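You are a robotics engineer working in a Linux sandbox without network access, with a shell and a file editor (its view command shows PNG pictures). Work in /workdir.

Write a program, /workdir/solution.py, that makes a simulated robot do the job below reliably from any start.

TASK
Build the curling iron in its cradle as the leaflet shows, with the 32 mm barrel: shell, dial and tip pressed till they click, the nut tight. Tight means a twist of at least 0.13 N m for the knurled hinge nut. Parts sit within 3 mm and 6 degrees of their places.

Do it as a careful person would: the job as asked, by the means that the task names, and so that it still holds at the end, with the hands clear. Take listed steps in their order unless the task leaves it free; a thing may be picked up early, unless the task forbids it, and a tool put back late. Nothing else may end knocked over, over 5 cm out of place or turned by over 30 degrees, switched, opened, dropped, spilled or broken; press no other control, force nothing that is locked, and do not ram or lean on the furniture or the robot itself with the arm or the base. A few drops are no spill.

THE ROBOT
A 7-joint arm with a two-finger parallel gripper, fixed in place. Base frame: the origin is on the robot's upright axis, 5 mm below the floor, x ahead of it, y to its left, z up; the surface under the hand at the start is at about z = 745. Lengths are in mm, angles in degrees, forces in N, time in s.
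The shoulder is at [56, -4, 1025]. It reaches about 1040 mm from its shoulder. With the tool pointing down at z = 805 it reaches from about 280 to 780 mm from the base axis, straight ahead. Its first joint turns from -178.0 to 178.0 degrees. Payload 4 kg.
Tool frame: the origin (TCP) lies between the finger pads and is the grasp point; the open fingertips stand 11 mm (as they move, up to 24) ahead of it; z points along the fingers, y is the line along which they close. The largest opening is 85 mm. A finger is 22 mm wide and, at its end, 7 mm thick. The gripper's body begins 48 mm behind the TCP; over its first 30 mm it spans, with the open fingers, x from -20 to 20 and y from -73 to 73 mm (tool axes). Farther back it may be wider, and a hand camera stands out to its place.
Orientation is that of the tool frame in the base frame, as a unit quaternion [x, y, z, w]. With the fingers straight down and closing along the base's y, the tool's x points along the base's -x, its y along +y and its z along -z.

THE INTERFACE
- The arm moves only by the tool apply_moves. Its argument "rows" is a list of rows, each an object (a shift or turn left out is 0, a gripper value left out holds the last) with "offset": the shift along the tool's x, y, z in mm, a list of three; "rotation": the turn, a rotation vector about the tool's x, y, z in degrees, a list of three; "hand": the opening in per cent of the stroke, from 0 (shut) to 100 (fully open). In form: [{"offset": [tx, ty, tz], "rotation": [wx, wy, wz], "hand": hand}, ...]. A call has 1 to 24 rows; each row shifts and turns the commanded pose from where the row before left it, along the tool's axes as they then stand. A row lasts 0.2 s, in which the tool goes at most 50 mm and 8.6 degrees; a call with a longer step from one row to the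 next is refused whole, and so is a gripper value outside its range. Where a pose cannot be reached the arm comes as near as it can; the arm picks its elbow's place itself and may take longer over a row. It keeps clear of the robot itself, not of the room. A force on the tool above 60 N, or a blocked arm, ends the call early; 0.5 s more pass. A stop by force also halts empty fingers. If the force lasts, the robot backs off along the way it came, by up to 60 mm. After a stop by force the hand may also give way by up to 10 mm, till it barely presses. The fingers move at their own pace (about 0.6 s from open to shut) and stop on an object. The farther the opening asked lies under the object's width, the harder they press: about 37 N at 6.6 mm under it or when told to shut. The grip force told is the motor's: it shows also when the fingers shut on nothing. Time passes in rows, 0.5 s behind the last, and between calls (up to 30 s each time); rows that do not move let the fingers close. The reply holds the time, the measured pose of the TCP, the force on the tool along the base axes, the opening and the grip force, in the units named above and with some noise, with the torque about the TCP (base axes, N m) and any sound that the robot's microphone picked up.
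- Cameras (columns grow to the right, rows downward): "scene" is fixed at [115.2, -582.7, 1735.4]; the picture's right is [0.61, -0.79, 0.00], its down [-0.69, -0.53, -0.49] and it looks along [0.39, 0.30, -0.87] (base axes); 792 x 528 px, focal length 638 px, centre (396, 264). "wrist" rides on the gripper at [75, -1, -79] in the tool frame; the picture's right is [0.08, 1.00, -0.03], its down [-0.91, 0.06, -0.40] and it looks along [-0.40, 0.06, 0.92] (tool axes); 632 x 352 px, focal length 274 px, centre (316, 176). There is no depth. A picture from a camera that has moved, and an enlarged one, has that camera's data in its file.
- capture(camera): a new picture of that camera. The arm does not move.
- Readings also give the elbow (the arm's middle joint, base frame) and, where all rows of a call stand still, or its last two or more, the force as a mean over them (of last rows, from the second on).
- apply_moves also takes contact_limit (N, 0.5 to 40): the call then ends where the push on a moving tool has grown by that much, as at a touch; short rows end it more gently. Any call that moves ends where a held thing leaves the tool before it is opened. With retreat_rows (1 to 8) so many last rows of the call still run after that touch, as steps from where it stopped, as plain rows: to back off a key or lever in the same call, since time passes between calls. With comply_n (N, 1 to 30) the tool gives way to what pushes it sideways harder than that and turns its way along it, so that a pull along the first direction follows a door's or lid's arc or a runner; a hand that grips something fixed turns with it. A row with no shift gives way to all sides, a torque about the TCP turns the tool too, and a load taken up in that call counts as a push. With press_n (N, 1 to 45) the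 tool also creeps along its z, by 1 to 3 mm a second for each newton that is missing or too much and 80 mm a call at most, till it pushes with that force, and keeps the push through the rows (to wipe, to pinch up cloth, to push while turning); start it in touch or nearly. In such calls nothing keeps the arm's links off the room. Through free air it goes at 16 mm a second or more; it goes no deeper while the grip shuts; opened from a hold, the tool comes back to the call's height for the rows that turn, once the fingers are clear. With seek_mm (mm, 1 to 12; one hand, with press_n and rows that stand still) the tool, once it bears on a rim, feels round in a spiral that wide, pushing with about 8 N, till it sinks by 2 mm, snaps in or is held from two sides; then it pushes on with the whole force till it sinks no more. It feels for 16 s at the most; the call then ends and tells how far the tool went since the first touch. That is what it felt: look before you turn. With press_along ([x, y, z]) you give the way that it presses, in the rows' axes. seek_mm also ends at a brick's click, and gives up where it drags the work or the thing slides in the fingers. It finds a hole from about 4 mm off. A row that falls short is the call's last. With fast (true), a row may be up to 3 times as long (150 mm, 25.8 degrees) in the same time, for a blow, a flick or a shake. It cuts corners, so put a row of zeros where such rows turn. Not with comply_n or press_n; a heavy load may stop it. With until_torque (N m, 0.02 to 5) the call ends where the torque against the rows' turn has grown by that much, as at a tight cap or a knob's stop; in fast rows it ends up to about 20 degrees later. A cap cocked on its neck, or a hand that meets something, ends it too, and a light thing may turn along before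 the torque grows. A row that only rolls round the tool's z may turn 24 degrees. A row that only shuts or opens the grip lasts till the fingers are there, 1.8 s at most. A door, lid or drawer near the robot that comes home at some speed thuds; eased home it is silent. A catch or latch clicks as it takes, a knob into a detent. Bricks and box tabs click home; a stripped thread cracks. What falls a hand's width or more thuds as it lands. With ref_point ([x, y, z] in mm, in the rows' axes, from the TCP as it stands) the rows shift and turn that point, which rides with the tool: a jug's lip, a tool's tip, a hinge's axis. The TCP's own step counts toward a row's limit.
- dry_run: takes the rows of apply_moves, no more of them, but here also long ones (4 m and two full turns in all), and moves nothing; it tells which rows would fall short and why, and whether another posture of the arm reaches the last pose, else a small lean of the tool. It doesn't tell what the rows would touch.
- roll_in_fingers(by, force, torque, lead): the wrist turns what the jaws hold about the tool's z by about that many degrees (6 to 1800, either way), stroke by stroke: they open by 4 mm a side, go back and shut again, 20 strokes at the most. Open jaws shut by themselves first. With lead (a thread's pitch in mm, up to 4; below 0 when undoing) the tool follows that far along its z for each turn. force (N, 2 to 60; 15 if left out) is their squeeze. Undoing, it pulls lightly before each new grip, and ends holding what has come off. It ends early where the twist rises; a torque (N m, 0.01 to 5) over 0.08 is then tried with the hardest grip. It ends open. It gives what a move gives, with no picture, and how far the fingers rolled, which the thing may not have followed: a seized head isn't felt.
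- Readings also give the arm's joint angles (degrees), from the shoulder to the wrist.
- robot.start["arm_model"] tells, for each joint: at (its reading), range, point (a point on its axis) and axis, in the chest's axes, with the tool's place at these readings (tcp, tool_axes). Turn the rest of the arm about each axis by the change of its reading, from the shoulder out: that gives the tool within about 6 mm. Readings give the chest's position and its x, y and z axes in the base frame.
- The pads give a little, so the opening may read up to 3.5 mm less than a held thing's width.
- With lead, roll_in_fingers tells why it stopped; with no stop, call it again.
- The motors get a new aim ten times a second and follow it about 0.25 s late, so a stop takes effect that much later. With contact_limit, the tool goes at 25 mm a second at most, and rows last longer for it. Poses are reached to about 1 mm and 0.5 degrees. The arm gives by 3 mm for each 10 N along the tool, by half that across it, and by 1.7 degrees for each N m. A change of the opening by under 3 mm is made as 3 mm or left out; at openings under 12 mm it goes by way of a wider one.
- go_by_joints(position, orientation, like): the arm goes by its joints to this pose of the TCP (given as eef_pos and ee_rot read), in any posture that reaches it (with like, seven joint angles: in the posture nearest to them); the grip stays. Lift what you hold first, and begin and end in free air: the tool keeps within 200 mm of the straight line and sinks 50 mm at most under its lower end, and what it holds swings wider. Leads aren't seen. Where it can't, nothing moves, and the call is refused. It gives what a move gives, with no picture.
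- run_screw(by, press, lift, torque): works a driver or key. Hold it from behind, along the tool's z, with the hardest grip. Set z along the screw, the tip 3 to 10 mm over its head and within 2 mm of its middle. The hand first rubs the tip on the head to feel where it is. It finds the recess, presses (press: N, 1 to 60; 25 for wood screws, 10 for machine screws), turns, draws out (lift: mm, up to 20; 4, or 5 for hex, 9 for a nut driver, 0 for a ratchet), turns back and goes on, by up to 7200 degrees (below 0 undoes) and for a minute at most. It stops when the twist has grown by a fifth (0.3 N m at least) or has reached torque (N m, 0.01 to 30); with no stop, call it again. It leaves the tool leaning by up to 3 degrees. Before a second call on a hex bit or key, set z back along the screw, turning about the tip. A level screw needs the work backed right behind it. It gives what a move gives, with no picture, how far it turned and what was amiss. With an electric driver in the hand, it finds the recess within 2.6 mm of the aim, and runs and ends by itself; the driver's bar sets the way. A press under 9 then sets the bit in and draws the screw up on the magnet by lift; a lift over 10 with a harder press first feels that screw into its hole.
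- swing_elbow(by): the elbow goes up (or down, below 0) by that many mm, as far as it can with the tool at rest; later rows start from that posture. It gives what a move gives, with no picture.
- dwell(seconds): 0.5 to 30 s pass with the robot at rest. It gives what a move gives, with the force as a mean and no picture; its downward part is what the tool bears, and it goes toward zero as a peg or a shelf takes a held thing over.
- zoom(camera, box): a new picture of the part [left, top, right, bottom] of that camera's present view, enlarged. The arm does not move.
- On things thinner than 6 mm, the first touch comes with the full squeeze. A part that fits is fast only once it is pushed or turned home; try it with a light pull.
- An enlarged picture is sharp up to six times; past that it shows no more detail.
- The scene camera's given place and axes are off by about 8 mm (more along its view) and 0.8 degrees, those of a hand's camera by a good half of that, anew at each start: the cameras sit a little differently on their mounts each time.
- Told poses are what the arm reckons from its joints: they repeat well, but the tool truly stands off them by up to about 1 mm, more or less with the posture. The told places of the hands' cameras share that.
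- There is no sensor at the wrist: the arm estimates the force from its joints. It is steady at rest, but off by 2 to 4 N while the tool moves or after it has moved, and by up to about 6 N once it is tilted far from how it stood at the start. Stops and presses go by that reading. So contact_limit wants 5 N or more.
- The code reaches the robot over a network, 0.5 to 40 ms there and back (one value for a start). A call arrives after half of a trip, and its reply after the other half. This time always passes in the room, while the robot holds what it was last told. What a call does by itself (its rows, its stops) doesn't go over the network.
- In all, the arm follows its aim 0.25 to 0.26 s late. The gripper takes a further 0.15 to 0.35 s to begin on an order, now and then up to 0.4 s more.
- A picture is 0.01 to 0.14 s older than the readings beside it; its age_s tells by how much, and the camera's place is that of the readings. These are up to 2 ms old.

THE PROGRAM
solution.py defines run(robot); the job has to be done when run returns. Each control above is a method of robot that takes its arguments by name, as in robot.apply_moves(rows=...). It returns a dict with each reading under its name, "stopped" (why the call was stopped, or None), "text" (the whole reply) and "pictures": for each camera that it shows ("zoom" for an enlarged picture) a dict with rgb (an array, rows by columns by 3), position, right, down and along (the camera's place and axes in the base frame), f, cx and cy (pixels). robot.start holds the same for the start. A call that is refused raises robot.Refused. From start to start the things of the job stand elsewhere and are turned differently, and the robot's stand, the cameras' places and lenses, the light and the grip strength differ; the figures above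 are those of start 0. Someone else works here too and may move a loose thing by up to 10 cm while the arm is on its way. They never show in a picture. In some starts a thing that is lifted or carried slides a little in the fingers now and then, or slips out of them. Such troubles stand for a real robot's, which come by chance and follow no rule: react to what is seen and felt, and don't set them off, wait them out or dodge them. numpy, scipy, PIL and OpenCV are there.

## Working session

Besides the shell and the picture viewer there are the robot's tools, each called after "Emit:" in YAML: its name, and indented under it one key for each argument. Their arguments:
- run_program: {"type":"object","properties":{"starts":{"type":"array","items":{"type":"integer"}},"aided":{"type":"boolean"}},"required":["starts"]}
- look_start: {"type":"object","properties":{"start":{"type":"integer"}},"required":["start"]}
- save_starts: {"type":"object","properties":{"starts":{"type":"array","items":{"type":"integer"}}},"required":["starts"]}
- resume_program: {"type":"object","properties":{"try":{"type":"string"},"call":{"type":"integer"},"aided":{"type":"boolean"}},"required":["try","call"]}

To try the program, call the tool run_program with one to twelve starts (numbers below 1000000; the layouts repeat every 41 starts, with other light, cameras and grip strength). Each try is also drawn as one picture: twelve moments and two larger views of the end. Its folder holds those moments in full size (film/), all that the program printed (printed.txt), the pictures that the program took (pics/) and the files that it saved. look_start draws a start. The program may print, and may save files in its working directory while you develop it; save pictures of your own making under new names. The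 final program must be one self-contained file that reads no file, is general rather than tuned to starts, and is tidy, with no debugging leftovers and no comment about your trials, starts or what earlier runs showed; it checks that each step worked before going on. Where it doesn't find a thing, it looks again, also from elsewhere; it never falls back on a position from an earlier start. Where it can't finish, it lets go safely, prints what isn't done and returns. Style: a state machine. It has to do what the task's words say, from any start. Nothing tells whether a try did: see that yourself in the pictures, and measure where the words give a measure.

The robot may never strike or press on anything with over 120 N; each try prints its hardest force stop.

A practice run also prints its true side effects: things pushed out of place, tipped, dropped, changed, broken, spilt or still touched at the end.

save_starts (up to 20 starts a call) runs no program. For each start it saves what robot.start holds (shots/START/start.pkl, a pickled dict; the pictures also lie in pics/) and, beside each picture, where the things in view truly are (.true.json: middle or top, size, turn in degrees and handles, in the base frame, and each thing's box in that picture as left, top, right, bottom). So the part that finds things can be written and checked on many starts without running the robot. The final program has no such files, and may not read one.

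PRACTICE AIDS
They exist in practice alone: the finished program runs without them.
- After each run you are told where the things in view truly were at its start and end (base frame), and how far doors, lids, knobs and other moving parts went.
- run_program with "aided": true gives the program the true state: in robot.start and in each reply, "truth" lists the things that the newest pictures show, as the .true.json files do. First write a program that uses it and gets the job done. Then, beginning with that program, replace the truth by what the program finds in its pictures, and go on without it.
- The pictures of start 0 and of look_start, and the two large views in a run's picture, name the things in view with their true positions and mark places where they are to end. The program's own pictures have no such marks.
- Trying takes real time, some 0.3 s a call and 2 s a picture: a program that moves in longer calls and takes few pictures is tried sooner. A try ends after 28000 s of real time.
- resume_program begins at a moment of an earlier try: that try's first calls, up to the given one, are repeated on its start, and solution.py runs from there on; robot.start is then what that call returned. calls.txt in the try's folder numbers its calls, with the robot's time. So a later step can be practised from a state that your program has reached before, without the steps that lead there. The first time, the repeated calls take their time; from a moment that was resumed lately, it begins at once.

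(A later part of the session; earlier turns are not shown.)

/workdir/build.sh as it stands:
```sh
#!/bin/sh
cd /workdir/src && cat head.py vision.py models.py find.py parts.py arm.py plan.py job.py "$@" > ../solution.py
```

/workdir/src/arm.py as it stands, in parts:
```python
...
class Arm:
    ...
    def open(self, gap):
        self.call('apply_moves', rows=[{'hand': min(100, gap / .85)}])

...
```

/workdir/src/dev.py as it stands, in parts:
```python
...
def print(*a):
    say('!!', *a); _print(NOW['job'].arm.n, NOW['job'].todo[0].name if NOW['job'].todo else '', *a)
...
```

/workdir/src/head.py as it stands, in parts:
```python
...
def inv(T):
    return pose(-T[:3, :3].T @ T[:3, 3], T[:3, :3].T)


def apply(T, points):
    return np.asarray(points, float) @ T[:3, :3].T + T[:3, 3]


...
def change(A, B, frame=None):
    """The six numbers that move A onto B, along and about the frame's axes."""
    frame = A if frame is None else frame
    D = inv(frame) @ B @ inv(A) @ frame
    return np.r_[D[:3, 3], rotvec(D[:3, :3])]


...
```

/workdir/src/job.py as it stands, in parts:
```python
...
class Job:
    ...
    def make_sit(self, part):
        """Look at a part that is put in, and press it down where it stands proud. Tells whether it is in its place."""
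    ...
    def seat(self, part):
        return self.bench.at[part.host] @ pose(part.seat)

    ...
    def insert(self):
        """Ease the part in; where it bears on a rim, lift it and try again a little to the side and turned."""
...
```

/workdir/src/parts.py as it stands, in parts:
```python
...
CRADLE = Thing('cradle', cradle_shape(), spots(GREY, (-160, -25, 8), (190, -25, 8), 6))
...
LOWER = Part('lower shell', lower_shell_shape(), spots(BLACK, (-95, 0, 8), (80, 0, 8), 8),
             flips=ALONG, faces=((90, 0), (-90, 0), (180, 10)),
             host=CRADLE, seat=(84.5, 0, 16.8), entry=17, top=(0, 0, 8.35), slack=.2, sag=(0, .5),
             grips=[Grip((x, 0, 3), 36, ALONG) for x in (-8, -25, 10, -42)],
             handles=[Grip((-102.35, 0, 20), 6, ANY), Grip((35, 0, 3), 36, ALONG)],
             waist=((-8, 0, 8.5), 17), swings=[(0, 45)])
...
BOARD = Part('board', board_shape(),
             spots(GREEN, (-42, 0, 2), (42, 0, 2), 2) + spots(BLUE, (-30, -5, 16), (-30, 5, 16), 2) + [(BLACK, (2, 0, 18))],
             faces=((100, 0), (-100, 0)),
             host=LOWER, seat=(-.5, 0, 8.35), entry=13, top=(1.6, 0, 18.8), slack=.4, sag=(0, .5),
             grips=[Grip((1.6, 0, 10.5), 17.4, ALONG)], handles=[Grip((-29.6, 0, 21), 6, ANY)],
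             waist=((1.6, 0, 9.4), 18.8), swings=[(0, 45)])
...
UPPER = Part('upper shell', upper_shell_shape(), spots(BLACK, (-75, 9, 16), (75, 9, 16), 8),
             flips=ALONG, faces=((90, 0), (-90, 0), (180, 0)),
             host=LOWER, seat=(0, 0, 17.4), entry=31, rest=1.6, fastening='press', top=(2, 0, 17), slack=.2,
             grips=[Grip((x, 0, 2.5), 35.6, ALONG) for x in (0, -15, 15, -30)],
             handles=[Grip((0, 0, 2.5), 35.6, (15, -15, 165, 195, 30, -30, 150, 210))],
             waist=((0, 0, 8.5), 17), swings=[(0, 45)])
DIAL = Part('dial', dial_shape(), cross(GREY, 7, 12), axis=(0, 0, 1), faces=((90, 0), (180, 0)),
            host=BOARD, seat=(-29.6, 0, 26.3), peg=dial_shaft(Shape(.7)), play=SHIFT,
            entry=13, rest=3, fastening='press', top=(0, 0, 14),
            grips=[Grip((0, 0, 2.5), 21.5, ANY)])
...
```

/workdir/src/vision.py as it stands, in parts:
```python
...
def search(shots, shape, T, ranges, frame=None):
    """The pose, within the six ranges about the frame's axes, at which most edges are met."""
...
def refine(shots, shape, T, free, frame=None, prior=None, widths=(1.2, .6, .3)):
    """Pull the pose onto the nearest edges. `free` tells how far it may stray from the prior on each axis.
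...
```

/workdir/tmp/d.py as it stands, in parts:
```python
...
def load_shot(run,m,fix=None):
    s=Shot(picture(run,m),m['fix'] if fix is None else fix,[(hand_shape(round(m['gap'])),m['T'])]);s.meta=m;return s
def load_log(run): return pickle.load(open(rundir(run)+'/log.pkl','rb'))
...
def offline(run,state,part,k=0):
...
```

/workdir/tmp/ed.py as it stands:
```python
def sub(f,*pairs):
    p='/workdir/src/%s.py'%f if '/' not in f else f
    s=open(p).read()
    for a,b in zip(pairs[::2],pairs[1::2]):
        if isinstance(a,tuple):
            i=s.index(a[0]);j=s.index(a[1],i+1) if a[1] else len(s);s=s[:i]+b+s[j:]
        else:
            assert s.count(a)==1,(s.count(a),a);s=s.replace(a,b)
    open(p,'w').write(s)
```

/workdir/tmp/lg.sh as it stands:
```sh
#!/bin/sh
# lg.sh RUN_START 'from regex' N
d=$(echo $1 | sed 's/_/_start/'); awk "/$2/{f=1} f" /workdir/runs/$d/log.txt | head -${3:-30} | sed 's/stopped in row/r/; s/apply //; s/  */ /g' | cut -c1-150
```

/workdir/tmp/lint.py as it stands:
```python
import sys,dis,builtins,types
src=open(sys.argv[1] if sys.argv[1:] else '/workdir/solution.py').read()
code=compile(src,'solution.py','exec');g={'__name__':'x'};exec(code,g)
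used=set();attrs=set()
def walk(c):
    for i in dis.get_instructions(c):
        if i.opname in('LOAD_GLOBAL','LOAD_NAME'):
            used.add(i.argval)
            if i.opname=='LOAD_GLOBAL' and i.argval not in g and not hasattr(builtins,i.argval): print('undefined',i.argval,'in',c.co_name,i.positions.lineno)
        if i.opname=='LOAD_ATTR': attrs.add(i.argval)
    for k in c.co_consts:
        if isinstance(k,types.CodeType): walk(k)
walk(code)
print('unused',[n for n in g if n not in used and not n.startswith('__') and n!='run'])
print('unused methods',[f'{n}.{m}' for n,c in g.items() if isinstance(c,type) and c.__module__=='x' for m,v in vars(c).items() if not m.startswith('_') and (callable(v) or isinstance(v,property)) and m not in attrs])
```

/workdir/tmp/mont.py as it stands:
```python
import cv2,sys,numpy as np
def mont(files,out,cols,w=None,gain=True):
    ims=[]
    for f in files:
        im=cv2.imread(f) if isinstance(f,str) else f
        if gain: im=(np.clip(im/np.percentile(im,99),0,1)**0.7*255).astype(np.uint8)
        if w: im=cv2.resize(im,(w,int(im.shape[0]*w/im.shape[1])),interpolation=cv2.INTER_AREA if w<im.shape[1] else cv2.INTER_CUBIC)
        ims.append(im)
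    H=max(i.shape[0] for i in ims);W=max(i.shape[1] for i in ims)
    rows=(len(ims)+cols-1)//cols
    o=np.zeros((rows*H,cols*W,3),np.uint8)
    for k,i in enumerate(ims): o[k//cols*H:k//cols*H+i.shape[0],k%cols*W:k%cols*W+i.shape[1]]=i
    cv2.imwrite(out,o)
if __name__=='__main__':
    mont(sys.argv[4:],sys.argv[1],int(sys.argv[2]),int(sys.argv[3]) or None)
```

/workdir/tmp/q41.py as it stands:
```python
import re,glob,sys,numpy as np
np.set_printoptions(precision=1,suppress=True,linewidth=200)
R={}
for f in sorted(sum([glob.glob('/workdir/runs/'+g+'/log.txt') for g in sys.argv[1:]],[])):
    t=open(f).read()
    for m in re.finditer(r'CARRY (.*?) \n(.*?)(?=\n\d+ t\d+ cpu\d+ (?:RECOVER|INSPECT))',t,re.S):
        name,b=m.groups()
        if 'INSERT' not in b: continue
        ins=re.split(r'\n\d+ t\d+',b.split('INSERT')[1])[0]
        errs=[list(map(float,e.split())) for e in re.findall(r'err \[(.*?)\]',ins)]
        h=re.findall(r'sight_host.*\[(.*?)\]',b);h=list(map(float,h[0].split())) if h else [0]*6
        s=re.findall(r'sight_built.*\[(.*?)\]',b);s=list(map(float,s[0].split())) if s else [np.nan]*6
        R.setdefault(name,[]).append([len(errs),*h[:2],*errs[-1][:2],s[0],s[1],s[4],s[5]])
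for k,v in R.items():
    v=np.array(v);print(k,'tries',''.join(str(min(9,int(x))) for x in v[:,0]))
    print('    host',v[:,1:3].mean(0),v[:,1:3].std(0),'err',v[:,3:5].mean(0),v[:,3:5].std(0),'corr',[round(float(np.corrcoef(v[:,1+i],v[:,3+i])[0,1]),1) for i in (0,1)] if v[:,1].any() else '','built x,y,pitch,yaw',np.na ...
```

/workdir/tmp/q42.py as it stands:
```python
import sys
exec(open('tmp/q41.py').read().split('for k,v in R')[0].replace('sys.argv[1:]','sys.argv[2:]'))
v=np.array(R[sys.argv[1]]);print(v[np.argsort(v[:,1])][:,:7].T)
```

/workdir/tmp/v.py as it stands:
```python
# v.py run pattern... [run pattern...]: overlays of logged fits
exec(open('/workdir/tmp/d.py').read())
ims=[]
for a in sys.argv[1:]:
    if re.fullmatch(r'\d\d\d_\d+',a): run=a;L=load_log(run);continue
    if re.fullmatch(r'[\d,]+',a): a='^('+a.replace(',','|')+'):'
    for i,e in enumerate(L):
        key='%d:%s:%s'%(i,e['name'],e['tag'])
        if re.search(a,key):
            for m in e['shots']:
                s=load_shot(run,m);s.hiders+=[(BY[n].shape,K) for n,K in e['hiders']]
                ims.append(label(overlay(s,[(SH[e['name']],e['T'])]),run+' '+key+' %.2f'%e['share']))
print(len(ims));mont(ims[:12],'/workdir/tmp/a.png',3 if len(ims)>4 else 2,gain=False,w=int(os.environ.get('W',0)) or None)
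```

```bash
cd /workdir && tmp/lg.sh 054_179 'CHECK lower' 50 | awk '/APPROACH board/{exit} 1' | cut -c1-100; tmp/lg.sh 054_186 'CHECK lower' 60 | awk '/APPROACH board/{exit} 1' | cut -c1-100
```

```text
176 t235 cpu34 CHECK lower shell 
 #22 sight_cradle cradle 1 0.97 [-0.05 -0.42 -0.28 -0. 0. 0.01]
 #23 sight_built lower shell 4 0.83 [ 0.35 0.45 -0.7 -0.01 0.39 -0.24]
 #24 sight_built lower shell 4 0.83 [ 0.35 0.46 -0.69 0.02 0.39 -0.24]
186 t243 cpu35 INSPECT 32 mm barrel 
186 t243 cpu35 APPROACH 32 mm barrel 
 #25 sight 32 mm barrel 2 0.99 [-0.33 0.02 -0.04 -0. 0. 0.08]
 #26 sight 32 mm barrel 2 0.95 [ 0.13 -0.11 -0.01 -0. 0. -0.03]
195 t255 cpu37 TAKE 32 mm barrel polar [610. -3. 778. 62. -0. 0.] final True opening 36 width 21.8
 200 F [2.01, -1.05, 2.36] gap 21.9 
 #27 sight_held 32 mm barrel 3 1.00 [-0.5 -0.27 0. -0. -0.01 -0.16]
 #28 sight_held 32 mm barrel 3 1.00 [-0.37 -0.27 -0.13 -0. 0.01 -0.17]
205 t262 cpu37 CARRY 32 mm barrel 
 #29 sight_held 32 mm barrel 3 1.00 [-0.05 -0.02 0. -0. -0.05 0. ]
 #30 sight_held 32 mm barrel 3 1.00 [ 0.03 -0.02 -0.08 -0. -0.05 0. ]
 #31 sight_cradle cradle 1 0.97 [-0.55 0.24 0.04 -0. 0. -0.06]
212 t268 cpu37 INSERT 32 mm barrel 
 216 6 err [-0.02 1.08 44.06] rot [-0.1 -0.2 -0.1] F [2.1, -0.9, 1.6] gap 21.9 r 8 
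 220 6 err [ 0.71 0.38 33.16] rot [0. 0.2 0.3] F [1.1, -0.7, 3.6] gap 21.9 r 15 
 #32 sight_held 32 mm barrel 3 0.99 [-0.01 0. 0. 0. -0.02 0.01]
 #33 sight_held 32 mm barrel 3 1.00 [ 0.13 -0. -0.14 0. 0.01 0.02]
 227 6 err [ 0.36 0.01 33.06] rot [0.1 0. 0.2] F [0.3, -1.4, 2.3] gap 21.9 r 4 
 234 6 err [ 0.39 0.15 33.16] rot [ 0.1 0. -0.1] F [-0.2, -4.1, 3.0] gap 21.9 r 6 
 240 6 err [ 0.21 0.39 33.16] rot [-0.2 -0.1 -0.1] F [-1.9, -4.9, 1.4] gap 21.9 r 7 
 246 6 err [ 0.42 -0.07 33.26] rot [0.1 0. 0.3] F [0.5, -4.3, 1.0] gap 21.9 r 7 
 #34 sight_held 32 mm barrel 3 0.99 [-0.03 0.01 0. 0. -0.05 0.03]
 #35 sight_held 32 mm barrel 3 0.99 [ 0.09 0. -0.12 0. -0.04 0.04]
 257 6 err [ 0.19 0.25 33.26] rot [-0. -0.1 -0.1] F [-1.2, -5.4, 0.2] gap 21.9 r 6 
 261 6 err [ 0.24 -0.69 33.26] rot [0.1 0. 0. ] F [-0.1, -4.4, 1.9] gap 21.9 r 7 
 268 6 err [ 0.03 1. 33.56] rot [0. 0.2 0. ] F [-0.9, -2.8, 2.0] gap 21.9 r 6 
 275 6 err [ 1.14 -0.06 7.06] rot [0.2 0.2 0. ] F [1.1, -2.5, 1.2] gap 21.9 
 276 6 err [ 1.33 -0.17 0.36] rot [0. 0.2 0. ] F [1.0, -2.5, 1.3] gap 21.9 r 10 
276 t329 cpu38 RELEASE 32 mm barrel 
280 t333 cpu38 CHECK 32 mm barrel 
 #36 sight_cradle cradle 1 0.99 [ 1.05 -0.39 0.12 -0. -0. 0.03]
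 #37 sight_built 32 mm barrel 4 0.99 [ 0.22 0.25 0.01 0.12 0.09 -0.04]
 #38 sight_built 32 mm barrel 4 0.99 [ 0.22 0.25 0.01 0.12 0.09 -0.04]
290 t341 cpu38 INSPECT board 
182 t266 cpu43 CHECK lower shell 
 #22 sight_cradle cradle 1 0.98 [ 0.12 0.13 -0.21 0. 0. -0.04]
 #23 sight_built lower shell 4 0.89 [-0.11 -0.27 0.15 0.28 -0.01 -0.03]
 #24 sight_built lower shell 4 0.89 [-0.11 -0.28 0.13 0.27 0.02 -0.04]
192 t275 cpu43 INSPECT 32 mm barrel 
192 t275 cpu43 APPROACH 32 mm barrel 
 #25 sight 32 mm barrel 2 0.99 [-0.18 -0.17 -0.01 -0. 0. 0.09]
 #26 sight 32 mm barrel 3 0.99 [ 0.23 0.14 -0.03 -0. 0. 0.04]
203 t287 cpu44 TAKE 32 mm barrel polar [525. -19. 773. 77. -0. 0.] final True opening 36 width 21.8
 210 F [-0.33, -0.01, -0.07] gap 21.9 
 #27 sight_held 32 mm barrel 3 0.99 [-0.41 0.04 0. 0. -0.01 0.01]
 #28 sight_held 32 mm barrel 3 0.99 [-0.37 0.04 -0.04 0. -0.01 0.01]
215 t296 cpu45 CARRY 32 mm barrel 
 #29 sight_held 32 mm barrel 3 0.99 [-0.09 -0.01 0.01 -0. -0.13 0.01]
 #30 sight_held 32 mm barrel 3 0.99 [-0.04 -0.01 -0.05 0. -0.14 0.01]
 #31 sight_cradle cradle 1 0.99 [-0.02 0.22 -0.04 0. 0. -0.03]
221 t301 cpu45 INSERT 32 mm barrel 
 227 6 err [ 0.39 0.41 33.02] rot [0.2 0. 0. ] F [1.0, -0.1, -1.4] gap 21.9 r 16 
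 232 6 err [ 0.02 -0.56 33.12] rot [-0.3 -0.1 0.1] F [-1.0, -1.2, -2.1] gap 21.9 r 5 
 #32 sight_held 32 mm barrel 3 0.99 [-0.03 0. -0. -0. 0.04 -0.02]
 #33 sight_held 32 mm barrel 3 0.99 [ 0. -0. -0.03 0. 0.05 -0.02]
 243 6 err [ 0.32 0.48 33.12] rot [ 0.1 0.2 -0.1] F [-1.7, -1.7, -3.7] gap 21.9 r 6 
 250 6 err [ 0.22 0.13 33.02] rot [ 0.1 -0.2 0.2] F [-2.2, -2.4, -2.7] gap 21.9 r 7 
 255 6 err [ 0.44 0.19 33.32] rot [0. 0.2 0.1] F [-1.3, 1.0, -2.5] gap 21.9 r 6 
 260 6 err [-0. 0.86 33.12] rot [-0.2 0.1 0.1] F [-1.2, -0.9, -2.2] gap 21.9 r 7 
 #34 sight_held 32 mm barrel 3 0.99 [-0.01 -0. 0. -0. -0.05 -0.02]
 #35 sight_held 32 mm barrel 3 0.99 [ 0.01 -0. -0.03 -0. -0.06 -0.02]
 270 6 err [-0.04 0.44 33.32] rot [-0. -0.2 0.1] F [-2.4, -2.5, -3.6] gap 21.9 r 8 
 277 6 err [-0. -0.84 33.22] rot [-0.1 -0.1 0.1] F [-1.3, -1.2, -1.7] gap 21.9 r 6 
 284 6 err [ 0.02 -1.48 33.62] rot [0.1 0.1 0. ] F [-1.3, -2.8, -2.4] gap 21.9 r 5 
 291 6 err [1.12 0.77 7.32] rot [-0.1 -0.1 0. ] F [-0.4, -0.4, -2.8] gap 21.9 
 292 6 err [0.92 0.86 0.32] rot [-0.2 0.1 0. ] F [-0.4, 0.2, -1.9] gap 21.9 r 10 
292 t367 cpu46 RELEASE 32 mm barrel 
296 t371 cpu46 CHECK 32 mm barrel 
 #36 sight_cradle cradle 1 0.97 [-0. 0.14 0.21 0. 0. 0.05]
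 #37 sight_built 32 mm barrel 4 0.96 [ 0.44 0.88 0.07 -0.05 0.09 0.13]
 #38 sight_built 32 mm barrel 4 0.96 [ 0.44 0.88 0.07 -0.05 0.09 0.13]
306 t380 cpu46 INSPECT board 
```

```bash
cd /workdir && cat > tmp/q44.py <<'E'
import sys
exec(open('tmp/q41.py').read().split('for k,v in R')[0].replace('sys.argv[1:]','sys.argv[2:]'))
v=np.array(R[sys.argv[1]]);t=v[:,1:3]+v[:,3:5];print(np.sort(t[:,0]),np.sort(t[:,1]),t.mean(0),t.std(0))
E
python3 tmp/q44.py '32 mm barrel' '04[6-9]*' '05*'; tmp/lg.sh 054_180 'TAKE dial' 45 | awk '/APPROACH clamp/{exit} 1' | cut -c1-100
```

```text
[-3.6 -1.6 -0.8 -0.7 -0.7 -0.6 -0.6 -0.6 -0.5 -0.5 -0.5 -0.5 -0.4 -0.3 -0.2 -0.1 -0.1 -0.1 -0.1 -0.   0.1  0.1  0.2  0.3  0.4  0.4  0.4  0.6  0.8  0.8  0.9  1.3  2.8] [-1.2 -0.3 -0.3 -0.2 -0.2 -0.1 -0.   0.1  0.1  0.2  0.2  0.2  0.2  0.3  0.3  0.3  0.3  0.3  0.3  0.4  0.4  0.4  0.5  0.6  0.6  0.6  0.6  0.7  0.7  0.8  0.8  0.9  1.1] [-0.1  0.3] [1.  0.4]
500 t584 cpu48 TAKE dial polar [356. -29. 772. 69. 0. 0.] final True opening 36 width 21.5
 507 F [0.84, 2.12, 0.48] gap 21.6 
 #96 sight_held dial 1 1.00 [ 0.17 0.12 0. 0. -0. 0. ]
 #97 sight_held dial 1 0.98 [-0.31 0.06 0.93 0. 4.09 -0. ]
510 t592 cpu48 CARRY dial 
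 #98 sight_held dial 1 1.00 [-0.08 -0.02 0. -0. -0. -0. ]
 #99 sight_held dial 1 0.98 [ 0.08 -0.03 0.13 -0. 3.71 0. ]
 #100 sight_cradle cradle 1 0.99 [0.2 0.25 0.12 0. 0. 0.01]
 #101 sight_host peg dial 1 0.44 [-1.57 1.34 0. -0. 0. -0. ]
516 t599 cpu48 INSERT dial 
 518 6 err [-0.14 0.1 9.02] rot [ 0.1 0.1 -0.2] F [-0.5, 1.4, 1.6] gap 21.6 r 8 
 525 6 err [0.35 0.27 9.02] rot [-0. 0.2 -0.2] F [0.1, 1.2, -1.4] gap 21.6 r 7 
 #102 sight_held dial 1 1.00 [ 0.03 -0.01 0. -0. -0. -0. ]
 #103 sight_held dial 1 1.00 [-0.38 -0.02 0.32 -0. -1.12 0. ]
 533 6 err [ 0.03 -0.38 8.92] rot [ 0.1 0.1 -0.2] F [0.7, 0.3, 1.9] gap 21.6 r 6 
 537 6 err [-0.67 0.02 8.92] rot [-0.1 0.1 0.4] F [-1.0, 2.0, 1.1] gap 21.6 r 7 
 543 6 err [-0.28 1.53 9.02] rot [-0. 0.2 -0.2] F [0.4, 1.7, -0.6] gap 21.6 r 8 
 550 6 err [ 0.31 -0.45 9.02] rot [-0. 0.2 -0.2] F [-0.4, 3.1, 1.5] gap 21.6 r 8 
 #104 sight_held dial 1 1.00 [-0.01 0. 0. -0. -0. 0. ]
 #105 sight_held dial 1 1.00 [-0.36 -0. 0.25 -0. -1.07 -0. ]
 559 6 err [0.25 1.03 8.92] rot [ 0. 0. -0.2] F [0.3, 1.7, 1.8] gap 21.6 r 7 
 565 6 err [-0.79 -0.17 9.02] rot [ 0. 0. -0.2] F [-0.5, 1.7, 0.4] gap 21.6 r 8 
 571 6 err [1.14 0.51 0.42] rot [-0.3 -0.2 0. ] F [0.3, 2.6, 3.2] gap 21.6 
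571 t650 cpu48 PRESS dial 
 572 12 err [ 1.05 1.04 -0.58] rot [ 0.1 -0.2 0. ] F [0.7, 1.5, 0.8] gap 21.6 r 7 heard: snap
572 t652 cpu48 RELEASE dial 
576 t656 cpu48 CHECK dial 
 #106 sight_cradle cradle 1 0.99 [-0.18 -0.1 -0.19 0. 0. -0.01]
 #107 sight_built dial 2 0.99 [ 1.2 1.49 -0.66 0.84 0.05 -0. ]
 #108 sight_built dial 2 0.99 [ 1.21 1.49 -0.66 0.87 0.03 -0. ]
584 t664 cpu49 INSPECT clamp 
```

```bash
cd /workdir && cat > tmp/q45.py <<'E'
exec(open('/workdir/tmp/d.py').read())
for d in sorted(glob.glob('runs/05[0-4]*')):
    run=os.path.basename(d).replace('_start','_')
    try: L=load_log(run)
    except: continue
    e=[e for e in L if e['tag']=='sight_host' and e['name']=='peg dial'];b=[e for e in L if e['tag']=='sight_built' and e['name']=='dial']
    if not e or not b: continue
    e=e[0];shots=[load_shot(run,m) for m in e['shots']]
    j=offline(run,'insert','dial')
    for s in shots: s.hiders+=[(BY[n].shape,K) for n,K in e['hiders']]
    o=[]
    for play in((1,1,0,0,0,0),(2,2,0,0,0,0)):
        f=refine(shots,DIAL.peg,search(shots,DIAL.peg,e['T0'],play),play);o+=[f.share,*change(e['T0'],f.pose)[:2]]
    print(run,np.array(o),f.count,(change(e['T0'],e['T'])*(e['share']>.7)+change(b[0]['T0'],b[0]['T']))[:2])
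E
python3 tmp/q45.py; W=420 python3 tmp/v.py 054_180 101 054_181 'peg dial' 054_182 'peg dial'
```

```text
050_125 [ 1.   -0.03 -0.21  1.   -0.03 -0.21] 69 [0.17 0.41]
050_126 [1.   0.17 0.3  1.   0.17 0.3 ] 69 [0.39 1.47]
050_127 [ 1.    0.45 -0.1   1.    0.45 -0.1 ] 69 [0.99 0.84]
050_129 [1.   0.48 0.63 1.   0.48 0.63] 69 [0.59 1.71]
050_131 [1.   0.33 0.54 1.   0.33 0.54] 69 [-0.29  1.64]
050_134 [0.99 0.07 0.36 0.99 0.07 0.36] 69 [0.67 1.16]
050_135 [1.   0.16 0.12 1.   0.16 0.12] 69 [0.42 0.56]
050_23 [1.   0.29 0.38 1.   0.29 0.38] 69 [0.4  1.11]
052_126 [ 1.   -0.2  -0.25  1.   -0.2  -0.25] 69 [0.09 0.05]
052_138 [ 0.97 -0.02  2.43  0.97 -0.02  2.44] 69 [0.24 2.78]
052_139 [0.99 0.63 1.03 0.99 0.63 1.03] 69 [0.53 1.84]
052_140 [ 1.    0.26 -0.19  1.    0.26 -0.19] 69 [1.28 0.68]
052_141 [ 0.39  0.22 -0.85  0.98 -0.18  2.16] 52 [0.08 0.89]
052_164 [1.   0.17 0.41 1.   0.17 0.41] 69 [0.66 0.75]
052_171 [1.   0.44 0.12 1.   0.44 0.12] 69 [0.33 0.66]
053_136 [ 1.   -0.31  0.02  1.   -0.31  0.02] 69 [-0.08  0.05]
053_138 [ 1.   -0.2   1.89  1.   -0.21  1.91] 69 [0.69 2.95]
053_140 [ 1.    0.56 -0.47  1.    0.56 -0.47] 69 [0.63 0.69]
053_165 [1.   0.6  0.11 1.   0.6  0.11] 69 [ 1.28 -0.33]
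053_169 [ 1.   -0.5   1.12  1.   -0.49  1.12] 69 [-0.81  1.92]
053_173 [ 1.   -0.05 -0.04  1.   -0.05 -0.04] 69 [-0.02  0.63]
053_174 [ 0.99 -0.24  0.27  0.99 -0.23  0.27] 69 [-1.72  1.58]
053_178 [ 1.    0.29 -1.41  1.    0.3  -1.41] 69 [-0.3  -0.95]
054_180 [ 0.44 -1.57  1.34  0.39 -1.96  1.47] 62 [1.2  1.49]
054_181 [ 0.98 -0.15  0.36  0.98 -0.15  0.36] 61 [-1.07  0.37]
054_182 [ 1.   -0.04 -0.1   1.   -0.04 -0.1 ] 69 [-0.06 -0.36]
054_183 [ 0.96  0.11 -0.27  0.96  0.11 -0.27] 69 [-0.1  -0.05]
054_184 [ 0.99 -0.11  0.3   0.99 -0.11  0.3 ] 69 [0.06 0.27]
054_185 [ 0.99 -0.39  1.36  0.99 -0.39  1.36] 69 [-0.57  2.21]
054_186 [ 1.   -0.01 -0.13  1.   -0.01 -0.13] 69 [ 0.11 -0.76]
3
```

View /workdir/tmp/a.png

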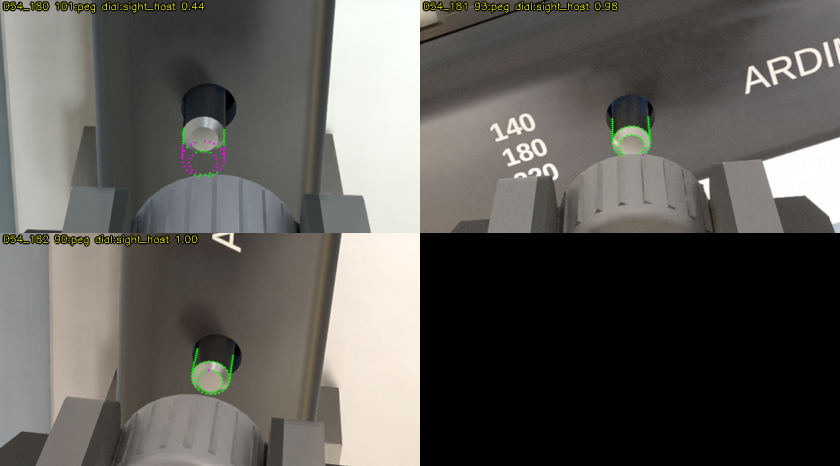

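```bash
cd /workdir && cat > tmp/q46.py <<'E'
exec(open('/workdir/tmp/d.py').read())
O=[]
for d in sorted(glob.glob('runs/05[0-4]*')):
    run=os.path.basename(d).replace('_start','_')
    try: j=offline(run,'insert','dial');L=load_log(run)
    except: continue
    e=[e for e in L if e['tag']=='sight_host' and e['name']=='peg dial'][0]
    if e['share']<.7: continue
    p=apply(e['T'],(-29.6,0,0));at=j.bench.at
    k=offline(run,'carry','button').bench.at;m=offline(run,'insert','button').bench.at
    O.append([*(apply(inv(e['T0']),p)[:2]+(29.6,0)),*(apply(inv(at[LOWER]),p)[:2]+(30.1,0)),*(apply(inv(at[UPPER]),p)[:2]+(30.1,0)),*(apply(inv(at[CRADLE]),p)[:2]-(54.4,0)),*[apply(inv(q[LOWER])@q[BOARD],(-29.6,0,0))[1] for q in (k,m)]])
O=np.array(O);print(O.mean(0),O.std(0),sep='\n');print(O[abs(O[:,1])>1])
E
python3 tmp/q46.py; sed -n '/def dial_shaft/,/^def /p;/def stud/,/^def /p' src/models.py; grep -n dial_shaft src/*.py; tmp/lg.sh 053_138 'INSPECT upper' 8
```

```text
[0.1  0.31 0.4  0.21 0.14 0.41 0.11 0.37 0.32 0.29]
[0.3  0.73 0.5  0.38 0.5  0.42 0.72 0.45 0.45 0.42]
[[-0.02  2.43  0.14  0.22  0.15  0.09 -0.51  0.72  0.08  0.13]
 [ 0.63  1.03  0.22  0.12 -0.37  0.33 -0.34  0.62  0.61  0.51]
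 [-0.2   1.89  0.32  0.74  0.24  0.65 -0.32  0.28  0.78  0.55]
 [-0.5   1.12  0.48  0.45  0.29  0.82  0.63  0.71  0.46  0.18]
 [ 0.29 -1.41  1.29 -0.28  0.61 -0.29  0.99 -0.4  -0.2  -0.  ]
 [-0.39  1.36  0.65  0.1   0.47  0.35  0.38  0.41  0.32 -0.05]]
def stud(shape):
    return shape.lathe((-102.35, 0, 0), Z, [(5.2, 3), (48.2, 3), (49.2, 2)])


def dial_shaft(shape):
def dial_shaft(shape):
    return shape.lathe((-29.6, 0, 0), Z, [(16.2, 3), (34.6, 3), (35.6, 2)])


def lower_shell_shape():
src/models.py:27:def dial_shaft(shape):
src/models.py:55:    dial_shaft(s).box(-38.4, -20.8, -7.85, 7.85, 1.6, 16.2)
src/parts.py:128:            host=BOARD, seat=(-29.6, 0, 26.3), peg=dial_shaft(Shape(.7)), play=SHIFT,
488 t545 cpu48 INSPECT upper shell 
 #80 sight_cradle cradle 1 0.89 [-0.04 -0.14 -0.03 0. 0. -0.01]
 #81 sight_built board 2 0.91 [ 0.51 -1.16 0.27 -0.45 0.11 -0.02]
 #82 sight_built board 2 0.92 [ 0.51 -1.16 0.27 -0.46 0.11 -0.02]
 #83 sight_cradle cradle 1 0.93 [-0.23 -0.15 -0.05 -0. 0. 0.02]
 #84 sight_built swivel 2 0.96 [-0.36 -0.12 1.72 0.26 11.08 -0.19]
 #85 sight_built swivel 2 0.95 [-0.36 -0.12 1.74 0.22 11.22 -0.22]
 505 6 F [0.5, 1.6, 0.6] gap 0.0 r 11 
```

```bash
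cd /workdir && cat > tmp/e20.py <<'E'
import sys;sys.path.insert(0,'tmp')
from ed import sub
sub('job',"if not self.make_sit(part)}\n","if not self.make_sit(part)}\n            self.bench.at[BOARD] = self.seat(BOARD)     # where the upper shell is going to hold it\n")
sub('parts',"SHIFT = (1, 1, 0","SHIFT = (1.5, 1.5, 0","seat=(-102.35, 0, .4)","seat=(-102.05, 0, .4)")
E
python3 tmp/e20.py && ./build.sh dev.py && python3 tmp/lint.py
```

```text
unused ['os']
unused methods ['Job.twist', 'Job.press', 'Job.lay', 'Job.screw']
```

Emit:
run_program:
  starts: [187,188,189,190,191,205,206,207]
  aided: true

```text
start 187: the program ran to its end; ended at 976 s after 700 calls; force stops 0; side effects: none; picture: runs/056_start187/film.png
truly, at the start (base frame, mm): lower handle shell middle [107.0, -577.0, 764.0], turned -83.0 degrees; medium barrel middle [562.0, -7.0, 757.0], turned 63.0 degrees; control board middle [206.0, -434.0, 758.0], turned -180.0 degrees; cord swivel middle [369.0, -522.0, 749.0], turned -40.0 degrees; power button middle [513.0, -306.0, 749.0], turned 58.0 degrees; iron clamp middle [289.0, -173.0, 753.0], turned -122.0 degrees; upper handle shell middle [261.0, -627.0, 748.0], turned -167.0 degrees; heat dial middle [398.0, 49.0, 747.0], turned -133.0 degrees; knurled hinge nut middle [188.0, -357.0, 747.0], turned -35.0 degrees; cool tip middle [474.0, 116.0, 755.0], turned 139.0 degrees
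truly, at the end (base frame, mm): lower handle shell middle [399.0, -361.0, 781.0], turned -122.0 degrees; medium barrel middle [475.0, -240.0, 774.0], turned -140.0 degrees; cord swivel middle [347.0, -445.0, 774.0], turned -122.0 degrees; iron clamp middle [420.0, -296.0, 783.0], turned -123.0 degrees; upper handle shell middle [391.0, -373.0, 783.0], turned -122.0 degrees; heat dial middle [407.0, -348.0, 798.0], turned -121.0 degrees; knurled hinge nut middle [445.0, -287.0, 803.0], turned 25.0 degrees; cool tip middle [528.0, -155.0, 774.0], turned -50.0 degrees; leaflet middle [640.0, -478.0, 873.0], turned -134.0 degrees
421 dial approach: the dial is no longer where it was
700  The curling iron is built.
cpu 50

start 188: the program ran to its end; ended at 1010 s after 747 calls; force stops 0; side effects: none; picture: runs/056_start188/film.png
truly, at the start (base frame, mm): lower handle shell middle [214.0, -688.0, 770.0], turned -136.0 degrees; medium barrel middle [631.0, -185.0, 762.0], turned 46.0 degrees; control board middle [233.0, -300.0, 763.0], turned 20.0 degrees; cord swivel middle [130.0, -494.0, 754.0], turned -149.0 degrees; power button middle [747.0, -91.0, 755.0], turned 102.0 degrees; iron clamp middle [311.0, -334.0, 759.0], turned -142.0 degrees; upper handle shell middle [324.0, -781.0, 754.0], turned -114.0 degrees; heat dial middle [49.0, -588.0, 752.0], turned 160.0 degrees; knurled hinge nut middle [449.0, -153.0, 752.0], turned 144.0 degrees; cool tip middle [556.0, -11.0, 761.0], turned 165.0 degrees; thin barrel middle [563.0, -145.0, 760.0], turned 39.0 degrees
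truly, at the end (base frame, mm): lower handle shell middle [384.0, -479.0, 787.0], turned -136.0 degrees; medium barrel middle [488.0, -380.0, 780.0], turned 149.0 degrees; cord swivel middle [313.0, -548.0, 779.0], turned -135.0 degrees; power button middle [353.0, -510.0, 792.0], turned 144.0 degrees; iron clamp middle [421.0, -421.0, 789.0], turned -137.0 degrees; upper handle shell middle [374.0, -489.0, 788.0], turned -137.0 degrees; heat dial middle [396.0, -469.0, 804.0], turned -136.0 degrees; knurled hinge nut middle [448.0, -419.0, 808.0], turned -170.0 degrees; cool tip middle [561.0, -311.0, 779.0], turned -108.0 degrees
747  The curling iron is built.
cpu 49

start 189: the program ran to its end; ended at 1060 s after 775 calls; force stops 0; side effects: none; picture: runs/056_start189/film.png
truly, at the start (base frame, mm): lower handle shell middle [364.0, -721.0, 758.0], turned -23.0 degrees; medium barrel middle [658.0, -112.0, 750.0], turned 57.0 degrees; control board middle [145.0, -421.0, 752.0], turned 65.0 degrees; cord swivel middle [522.0, -2.0, 742.0], turned -84.0 degrees; power button middle [102.0, -574.0, 743.0], turned 30.0 degrees; iron clamp middle [344.0, -217.0, 747.0], turned -102.0 degrees; upper handle shell middle [233.0, -611.0, 742.0], turned -122.0 degrees; heat dial middle [93.0, -725.0, 741.0], turned -52.0 degrees; knurled hinge nut middle [620.0, 55.0, 741.0], turned 73.0 degrees; cool tip middle [649.0, 100.0, 749.0], turned -176.0 degrees; leaflet middle [626.0, -493.0, 866.0], turned -136.0 degrees; thick barrel middle [756.0, -188.0, 753.0], turned 25.0 degrees; thin barrel middle [637.0, -7.0, 749.0], turned 41.0 degrees
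truly, at the end (base frame, mm): lower handle shell middle [435.0, -415.0, 775.0], turned -133.0 degrees; medium barrel middle [532.0, -309.0, 768.0], turned 139.0 degrees; cord swivel middle [367.0, -488.0, 767.0], turned -132.0 degrees; power button middle [406.0, -447.0, 780.0], turned 83.0 degrees; iron clamp middle [467.0, -354.0, 777.0], turned -133.0 degrees; upper handle shell middle [425.0, -425.0, 776.0], turned -132.0 degrees; heat dial middle [446.0, -403.0, 792.0], turned -132.0 degrees; knurled hinge nut middle [494.0, -350.0, 796.0], turned 109.0 degrees; leaflet middle [626.0, -493.0, 866.0], turned -136.0 degrees
775  The curling iron is built.
cpu 57

start 190: the program ran to its end; ended at 990 s after 719 calls; force stops 0; side effects: none; picture: runs/056_start190/film.png
truly, at the start (base frame, mm): lower handle shell middle [316.0, -695.0, 761.0], turned 132.0 degrees; medium barrel middle [586.0, -103.0, 753.0], turned 46.0 degrees; control board middle [25.0, -462.0, 754.0], turned -110.0 degrees; cord swivel middle [165.0, -231.0, 745.0], turned -139.0 degrees; power button middle [356.0, -85.0, 746.0], turned -136.0 degrees; iron clamp middle [282.0, -268.0, 750.0], turned -142.0 degrees; upper handle shell middle [29.0, -698.0, 745.0], turned 10.0 degrees; heat dial middle [384.0, -106.0, 743.0], turned 54.0 degrees; knurled hinge nut middle [145.0, -453.0, 743.0], turned -160.0 degrees; cool tip middle [442.0, -9.0, 752.0], turned -178.0 degrees
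truly, at the end (base frame, mm): lower handle shell middle [336.0, -405.0, 778.0], turned -136.0 degrees; medium barrel middle [439.0, -305.0, 771.0], turned 144.0 degrees; cord swivel middle [265.0, -474.0, 770.0], turned -135.0 degrees; power button middle [305.0, -436.0, 783.0], turned -94.0 degrees; iron clamp middle [372.0, -347.0, 780.0], turned -137.0 degrees; upper handle shell middle [326.0, -415.0, 779.0], turned -136.0 degrees; heat dial middle [347.0, -394.0, 795.0], turned -136.0 degrees; knurled hinge nut middle [399.0, -344.0, 799.0], turned -113.0 degrees; cool tip middle [511.0, -236.0, 771.0], turned -79.0 degrees
130 lower shell approach: the lower shell is no longer where it was
719  The curling iron is built.
cpu 54

start 191: the program ran to its end; ended at 934 s after 665 calls; force stops 0; side effects: none; picture: runs/056_start191/film.png
truly, at the start (base frame, mm): lower handle shell middle [391.0, -513.0, 765.0], turned 39.0 degrees; medium barrel middle [621.0, -16.0, 757.0], turned 60.0 degrees; control board middle [93.0, -508.0, 758.0], turned -151.0 degrees; cord swivel middle [165.0, -358.0, 749.0], turned -7.0 degrees; power button middle [444.0, -59.0, 750.0], turned -167.0 degrees; iron clamp middle [283.0, -187.0, 754.0], turned -101.0 degrees; upper handle shell middle [261.0, -573.0, 749.0], turned -123.0 degrees; heat dial middle [296.0, -673.0, 747.0], turned -35.0 degrees; knurled hinge nut middle [545.0, 202.0, 747.0], turned 109.0 degrees; cool tip middle [513.0, 115.0, 756.0], turned 162.0 degrees
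truly, at the end (base frame, mm): lower handle shell middle [420.0, -345.0, 782.0], turned -124.0 degrees; medium barrel middle [501.0, -226.0, 775.0], turned 150.0 degrees; cord swivel middle [364.0, -427.0, 774.0], turned -125.0 degrees; power button middle [397.0, -381.0, 787.0], turned -112.0 degrees; iron clamp middle [444.0, -281.0, 784.0], turned -125.0 degrees; upper handle shell middle [412.0, -357.0, 783.0], turned -125.0 degrees; heat dial middle [430.0, -332.0, 799.0], turned -125.0 degrees; knurled hinge nut middle [470.0, -272.0, 803.0], turned 165.0 degrees; cool tip middle [557.0, -143.0, 775.0], turned 155.0 degrees; leaflet middle [662.0, -443.0, 873.0], turned -127.0 degrees
665  The curling iron is built.
cpu 49

start 205: the program ran to its end; ended at 1066 s after 728 calls; force stops 0; side effects: none; picture: runs/056_start205/film.png
truly, at the start (base frame, mm): lower handle shell middle [649.0, -541.0, 769.0], turned -119.0 degrees; medium barrel middle [582.0, 131.0, 761.0], turned 78.0 degrees; control board middle [418.0, -504.0, 763.0], turned -120.0 degrees; cord swivel middle [647.0, -274.0, 754.0], turned 130.0 degrees; power button middle [550.0, -446.0, 754.0], turned 54.0 degrees; iron clamp middle [392.0, -220.0, 758.0], turned -77.0 degrees; upper handle shell middle [498.0, -544.0, 753.0], turned -114.0 degrees; heat dial middle [640.0, 15.0, 752.0], turned 147.0 degrees; knurled hinge nut middle [487.0, 310.0, 752.0], turned 162.0 degrees; cool tip middle [453.0, 186.0, 760.0], turned -147.0 degrees; leaflet middle [846.0, -236.0, 877.0], turned -104.0 degrees
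truly, at the end (base frame, mm): lower handle shell middle [582.0, -241.0, 786.0], turned -98.0 degrees; medium barrel middle [602.0, -98.0, 779.0], turned -111.0 degrees; cord swivel middle [569.0, -338.0, 779.0], turned -97.0 degrees; power button middle [577.0, -285.0, 791.0], turned 90.0 degrees; iron clamp middle [575.0, -174.0, 788.0], turned -98.0 degrees; upper handle shell middle [580.0, -255.0, 787.0], turned -98.0 degrees; heat dial middle [585.0, -226.0, 803.0], turned -98.0 degrees; knurled hinge nut middle [595.0, -154.0, 808.0], turned -116.0 degrees; cool tip middle [617.0, 0.0, 779.0], turned -25.0 degrees
234 board approach: the board is no longer where it was
728  The curling iron is built.
cpu 61

start 206: the program ran to its end; ended at 1063 s after 777 calls; force stops 0; side effects: none; picture: runs/056_start206/film.png
truly, at the start (base frame, mm): lower handle shell middle [555.0, -524.0, 765.0], turned 100.0 degrees; medium barrel middle [517.0, 282.0, 757.0], turned 91.0 degrees; control board middle [397.0, -456.0, 758.0], turned 124.0 degrees; cord swivel middle [324.0, -371.0, 749.0], turned -83.0 degrees; power button middle [399.0, 121.0, 750.0], turned -108.0 degrees; iron clamp middle [377.0, -111.0, 754.0], turned 107.0 degrees; upper handle shell middle [725.0, -413.0, 749.0], turned -129.0 degrees; heat dial middle [377.0, 191.0, 747.0], turned -119.0 degrees; knurled hinge nut middle [444.0, -369.0, 747.0], turned 62.0 degrees; cool tip middle [341.0, 275.0, 756.0], turned -139.0 degrees; leaflet middle [752.0, -81.0, 873.0], turned -90.0 degrees
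truly, at the end (base frame, mm): lower handle shell middle [542.0, -159.0, 782.0], turned -93.0 degrees; medium barrel middle [549.0, -15.0, 775.0], turned -134.0 degrees; cord swivel middle [538.0, -257.0, 774.0], turned -93.0 degrees; power button middle [541.0, -202.0, 787.0], turned -21.0 degrees; iron clamp middle [529.0, -92.0, 784.0], turned -93.0 degrees; upper handle shell middle [541.0, -172.0, 783.0], turned -93.0 degrees; heat dial middle [544.0, -142.0, 799.0], turned -93.0 degrees; knurled hinge nut middle [546.0, -71.0, 803.0], turned 151.0 degrees; cool tip middle [554.0, 85.0, 774.0], turned 19.0 degrees; leaflet middle [752.0, -81.0, 873.0], turned -90.0 degrees
448 upper shell approach: the upper shell is no longer where it was
583 clamp approach: the clamp is no longer where it was
777  The curling iron is built.
cpu 55

start 207: the program ran to its end; ended at 1041 s after 755 calls; force stops 0; side effects: none; picture: runs/056_start207/film.png
truly, at the start (base frame, mm): lower handle shell middle [357.0, -253.0, 763.0], turned -27.0 degrees; medium barrel middle [485.0, 352.0, 755.0], turned 91.0 degrees; control board middle [376.0, -341.0, 756.0], turned -44.0 degrees; cord swivel middle [512.0, -389.0, 747.0], turned -114.0 degrees; power button middle [462.0, 499.0, 748.0], turned -158.0 degrees; iron clamp middle [307.0, 35.0, 752.0], turned -85.0 degrees; upper handle shell middle [376.0, -559.0, 747.0], turned -158.0 degrees; heat dial middle [439.0, 143.0, 745.0], turned -97.0 degrees; knurled hinge nut middle [588.0, -192.0, 745.0], turned -18.0 degrees; cool tip middle [348.0, 448.0, 754.0], turned -143.0 degrees; leaflet middle [758.0, -151.0, 871.0], turned -82.0 degrees
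truly, at the end (base frame, mm): lower handle shell middle [526.0, -84.0, 780.0], turned -93.0 degrees; medium barrel middle [533.0, 60.0, 773.0], turned -125.0 degrees; cord swivel middle [522.0, -183.0, 772.0], turned -93.0 degrees; power button middle [525.0, -127.0, 785.0], turned -71.0 degrees; iron clamp middle [512.0, -16.0, 782.0], turned -93.0 degrees; upper handle shell middle [526.0, -98.0, 781.0], turned -93.0 degrees; heat dial middle [528.0, -68.0, 797.0], turned -94.0 degrees; knurled hinge nut middle [530.0, 4.0, 801.0], turned 72.0 degrees; cool tip middle [537.0, 160.0, 772.0], turned 178.0 degrees; leaflet middle [758.0, -151.0, 871.0], turned -82.0 degrees
272 swivel approach: the swivel is no longer where it was
755  The curling iron is built.
cpu 54
```

```bash
cd /workdir && python3 tmp/q26.py '056*' | sed 's/np.float64//g'; python3 tmp/q41.py '056*' | grep tries | tr '\n' ';'; cat tmp/q26.py; ls runs/056_start207; grep -h roll_ runs/056*/log.txt | sed 's/.*gap/gap/' | cut -c1-200 | head -8
```

```text
barrel [-143.8   -0.2   -7. ] max dev [0.9 1.3 0. ] 056_188 yaw  tilt 00000000
 board [13.4  0.5  1. ] max dev [1.  0.9 1. ] 056_187 yaw ((0.0), (0.0)) tilt 00000000
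swivel [99.   0.4 -8. ] max dev [1.1 0.9 1. ] 056_205 yaw ((-1.0), (1.0)) tilt 02432001
button [43.5  0.9  5. ] max dev [0.9 0.3 0. ] 056_187 yaw  tilt 00000000
 shell [14.1  0.   1. ] max dev [1.1 0.7 1. ] 056_206 yaw ((-1.0), (1.0)) tilt 00000000
t dial [-15.8   1.   17. ] max dev [1.3 1.2 0. ] 056_206 yaw ((-1.0), (1.0)) tilt 00000000
 clamp [-66.3 -16.6   2. ] max dev [1.  1.6 0. ] 056_189 yaw ((-1.0), (0.0)) tilt 01211010
ge nut [-87.9  -0.2  21. ] max dev [0.7 1.5 1. ] 056_188 yaw  tilt 00000000
ol tip [-243.8    0.1   -7. ] max dev [0.7 2.  1. ] 056_188 yaw  tilt 00000000
lower shell tries 11111111;32 mm barrel tries 22222245;board tries 21331111;swivel tries 19341111;button tries 11111111;upper shell tries 22222223;dial tries 11111111;clamp tries 11111111;nut tries 11111111;tip tries 11411111;exec(open('/workdir/tmp/d.py').read())
# final true poses relative to the lower shell
N=['medium barrel','control board','cord swivel','power button','upper handle shell','heat dial','iron clamp','knurled hinge nut','cool tip'];R={n:[] for n in N};runs=[]
for d in sorted(glob.glob('runs/'+sys.argv[1])):
    if 'is built' not in open(d+'/printed.txt').read(): continue
    run=os.path.basename(d).replace('_start','_');tr={}
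    for e in load_log(run):
        for t in e['truth'] or []: tr[t['name']]=t
    lo=tr['lower handle shell'];F=inv(flat(*lo['centre'],lo['yaw']));runs.append(run)
    for n in N: t=tr[n];R[n].append([*apply(F,t['centre']),wrap(t['yaw']-lo['yaw']),t['tilt']])
for n in N:
    A=np.array(R[n]);m=np.median(A,0);dev=A-m;k=norm(dev[:,:3]).argmax()
    print(n[-6:],m[:3].round(1),'max dev',abs(dev[:,:3]).max(0).round(1),runs[k],'yaw',(A[:,3].min(),A[:,3].max()) if n.split()[-1] in('board','swivel','shell','dial','clamp') else '','tilt',''.join('%d'%abs(x-90*(m[4]>45)) for x in A[:,4]))
calls.txt
film
film.png
log.pkl
log.txt
pics
printed.txt
snaps.pkl
solution.py
gap 34.0  fingers rolled: 1020.0 | strokes: 6
gap 34.0  fingers rolled: 900.0 | strokes: 6
gap 33.6 the twist at the wrist rose to the torque asked for fingers rolled: 251.0 | strokes: 4
gap 34.4 the twist at the wrist rose to the torque asked for fingers rolled: 2.0 | strokes: 2
gap 34.0  fingers rolled: 1000.0 | strokes: 6
gap 34.0  fingers rolled: 900.0 | strokes: 6
gap 33.2 the twist at the wrist rose to the torque asked for fingers rolled: 245.0 | strokes: 4
gap 33.2 the twist at the wrist rose to the torque asked for fingers rolled: 2.0 | strokes: 2
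```

```bash
cd /workdir && for r in 056_188 056_190 054_185; do tmp/lg.sh $r 'INSERT swivel' 45 | awk '/APPROACH button/{exit} 1' | grep -v 'sight_held\|sight_cradle\|cpu' | cut -c1-90; echo; done; sed -n '/def lower_shell_shape/,/^def /p;/def swivel_shape/,/^def /p' src/models.py
```

```text
 270 6 err [ 0.26 -0.01 6.63] rot [-0. 0.3 -0.3] F [0.2, -0.4, 1.6] gap 23.6 r 12 
 274 6 err [-0.59 0.11 7.53] rot [-0.1 0. 1.1] F [2.3, -0.8, 2.0] gap 23.6 r 6 
 281 6 err [0.61 0.21 8.13] rot [-0.1 0. -0.8] F [0.8, 0.0, 2.2] gap 23.6 r 6 
 288 6 err [-0.01 -0.44 6.63] rot [-0.1 0. 0.2] F [-0.8, 1.6, 1.6] gap 23.6 r 9 
 295 6 err [ 0.2 -0.22 6.73] rot [-0. -0. 1.7] F [-0.7, 1.9, 2.9] gap 23.6 r 7 
 299 6 err [-0.04 0.69 8.43] rot [ 0.4 -0.2 -1.5] F [1.1, 1.5, 0.9] gap 23.6 r 6 
 306 6 err [-0.57 -0.74 6.93] rot [-0.1 0. -0.2] F [1.4, 0.7, 2.3] gap 23.6 r 9 
 309 6 err [0.39 0.56 8.23] rot [-0.1 0.1 0.9] F [1.0, 0.6, 2.2] gap 23.6 r 5 
 313 6 err [-0.06 -1.22 0.03] rot [-0.2 -0.2 -1.1] F [1.5, 1.3, 4.1] gap 23.6 r 13 
 #55 sight_built swivel 2 0.99 [-0.49 -0.76 2.94 -0.88 12.2 -0.51]
 #56 sight_built swivel 2 0.98 [-0.41 -0.74 2.69 0.1 11.99 -0.41]
 328 6 err [-6.13 0.81 6.93] rot [ 0.1 0.2 180. ] F [0.4, 2.5, 8.2] gap 0.0 
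 #58 sight_built swivel 2 0.98 [-0.04 -0.78 0.54 -0.73 0.94 -0.63]
 #59 sight_built swivel 2 0.97 [ 0.01 -0.77 0.39 0.08 0.64 -0.4 ]

 336 6 err [ 0.21 -0.12 6.6 ] rot [ 0. 0.1 -0.2] F [0.7, 1.7, 0.3] gap 23.6 r 10 
 343 6 err [-1.42 0.35 6.9 ] rot [ 0.3 -0.4 0.6] F [0.7, 1.7, -0.4] gap 23.6 r 5 
 351 6 err [0.13 0.66 6.7 ] rot [ 0.1 -0. -0.8] F [-0.3, 0.1, -1.2] gap 23.6 r 7 
 355 6 err [ 0.35 0.02 -0. ] rot [-0.3 -0.2 -0.2] F [0.9, 0.7, -0.2] gap 23.6 r 11 
 #60 sight_built swivel 2 0.98 [ 0.27 0.37 0.43 0.28 0.72 -0.62]
 #61 sight_built swivel 2 0.98 [ 0.27 0.37 0.43 0.28 0.73 -0.62]

 312 6 err [0.05 0.01 6.61] rot [ 0.1 -0.1 0.2] F [-0.1, 1.4, 0.9] gap 23.5 r 10 
 317 6 err [-0.23 -0.44 6.51] rot [ 0.1 -0.1 0.7] F [0.7, 1.0, 1.6] gap 23.5 r 6 
 327 6 err [-0.37 0.08 6.61] rot [ 0.1 -0.1 -0.8] F [0.0, 0.2, 1.7] gap 23.5 r 6 
 334 6 err [ 0.75 -0.59 -0.19] rot [ 0.2 -0.1 -0. ] F [1.5, 0.5, 2.5] gap 23.5 r 11 
 #56 sight_built swivel 2 0.96 [ 0.09 -0.38 1.93 0.19 7.65 -0.05]
 #57 sight_built swivel 2 0.96 [ 0.09 -0.38 1.95 0.19 7.68 -0.05]
 350 6 err [-5.34 0.76 7.01] rot [ 0. -0. 179.7] F [0.8, 0.8, 1.6] gap 0.0 r 12 
 #59 sight_built swivel 2 0.97 [ 0.27 -0.03 0.15 0.27 -0.34 0.05]
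 #60 sight_built swivel 2 0.97 [ 0.26 -0.03 0.16 0.26 -0.3 0.04]

def lower_shell_shape():
    s = Shape().box(-81.15, 81.15, -12.4, 12.4, 0, 8.35)
    for k in (-1, 1):
        s.prism([(k * 12.4, 0), (k * 15.4, 0), (k * 18, 3.3), (k * 18, 17), (k * 12.4, 17)], -85.2, 85.2, 0)
        s.box(k * 85.2, k * 81.15, -7.9, 7.9, 0, 9.3)
        for j in (-1, 1):
            s.box(j * 85.2, j * 81.15, k * 7.9, k * 12.4, 0, 17)
    s.box(-58.7, -56.4, -12.4, 12.4, 8.35, 14.8).box(55.3, 57.6, -12.4, 12.4, 8.35, 14.8)
    s.box(-112.6, -85.2, -10.7, 10.7, 0, 5.2)
    return stud(s)


def barrel_shape(radius=16):
def swivel_shape():
    s = Shape(1.2).box(-10.3, 10.3, -11.55, 11.55, 0, 17.6)
    return s.lathe((0, 0, 9.2), X, [(10.3, 6.9), (24.4, 6.9), (26.4, 8.5), (41, 8.5)])


def button_shape():
```

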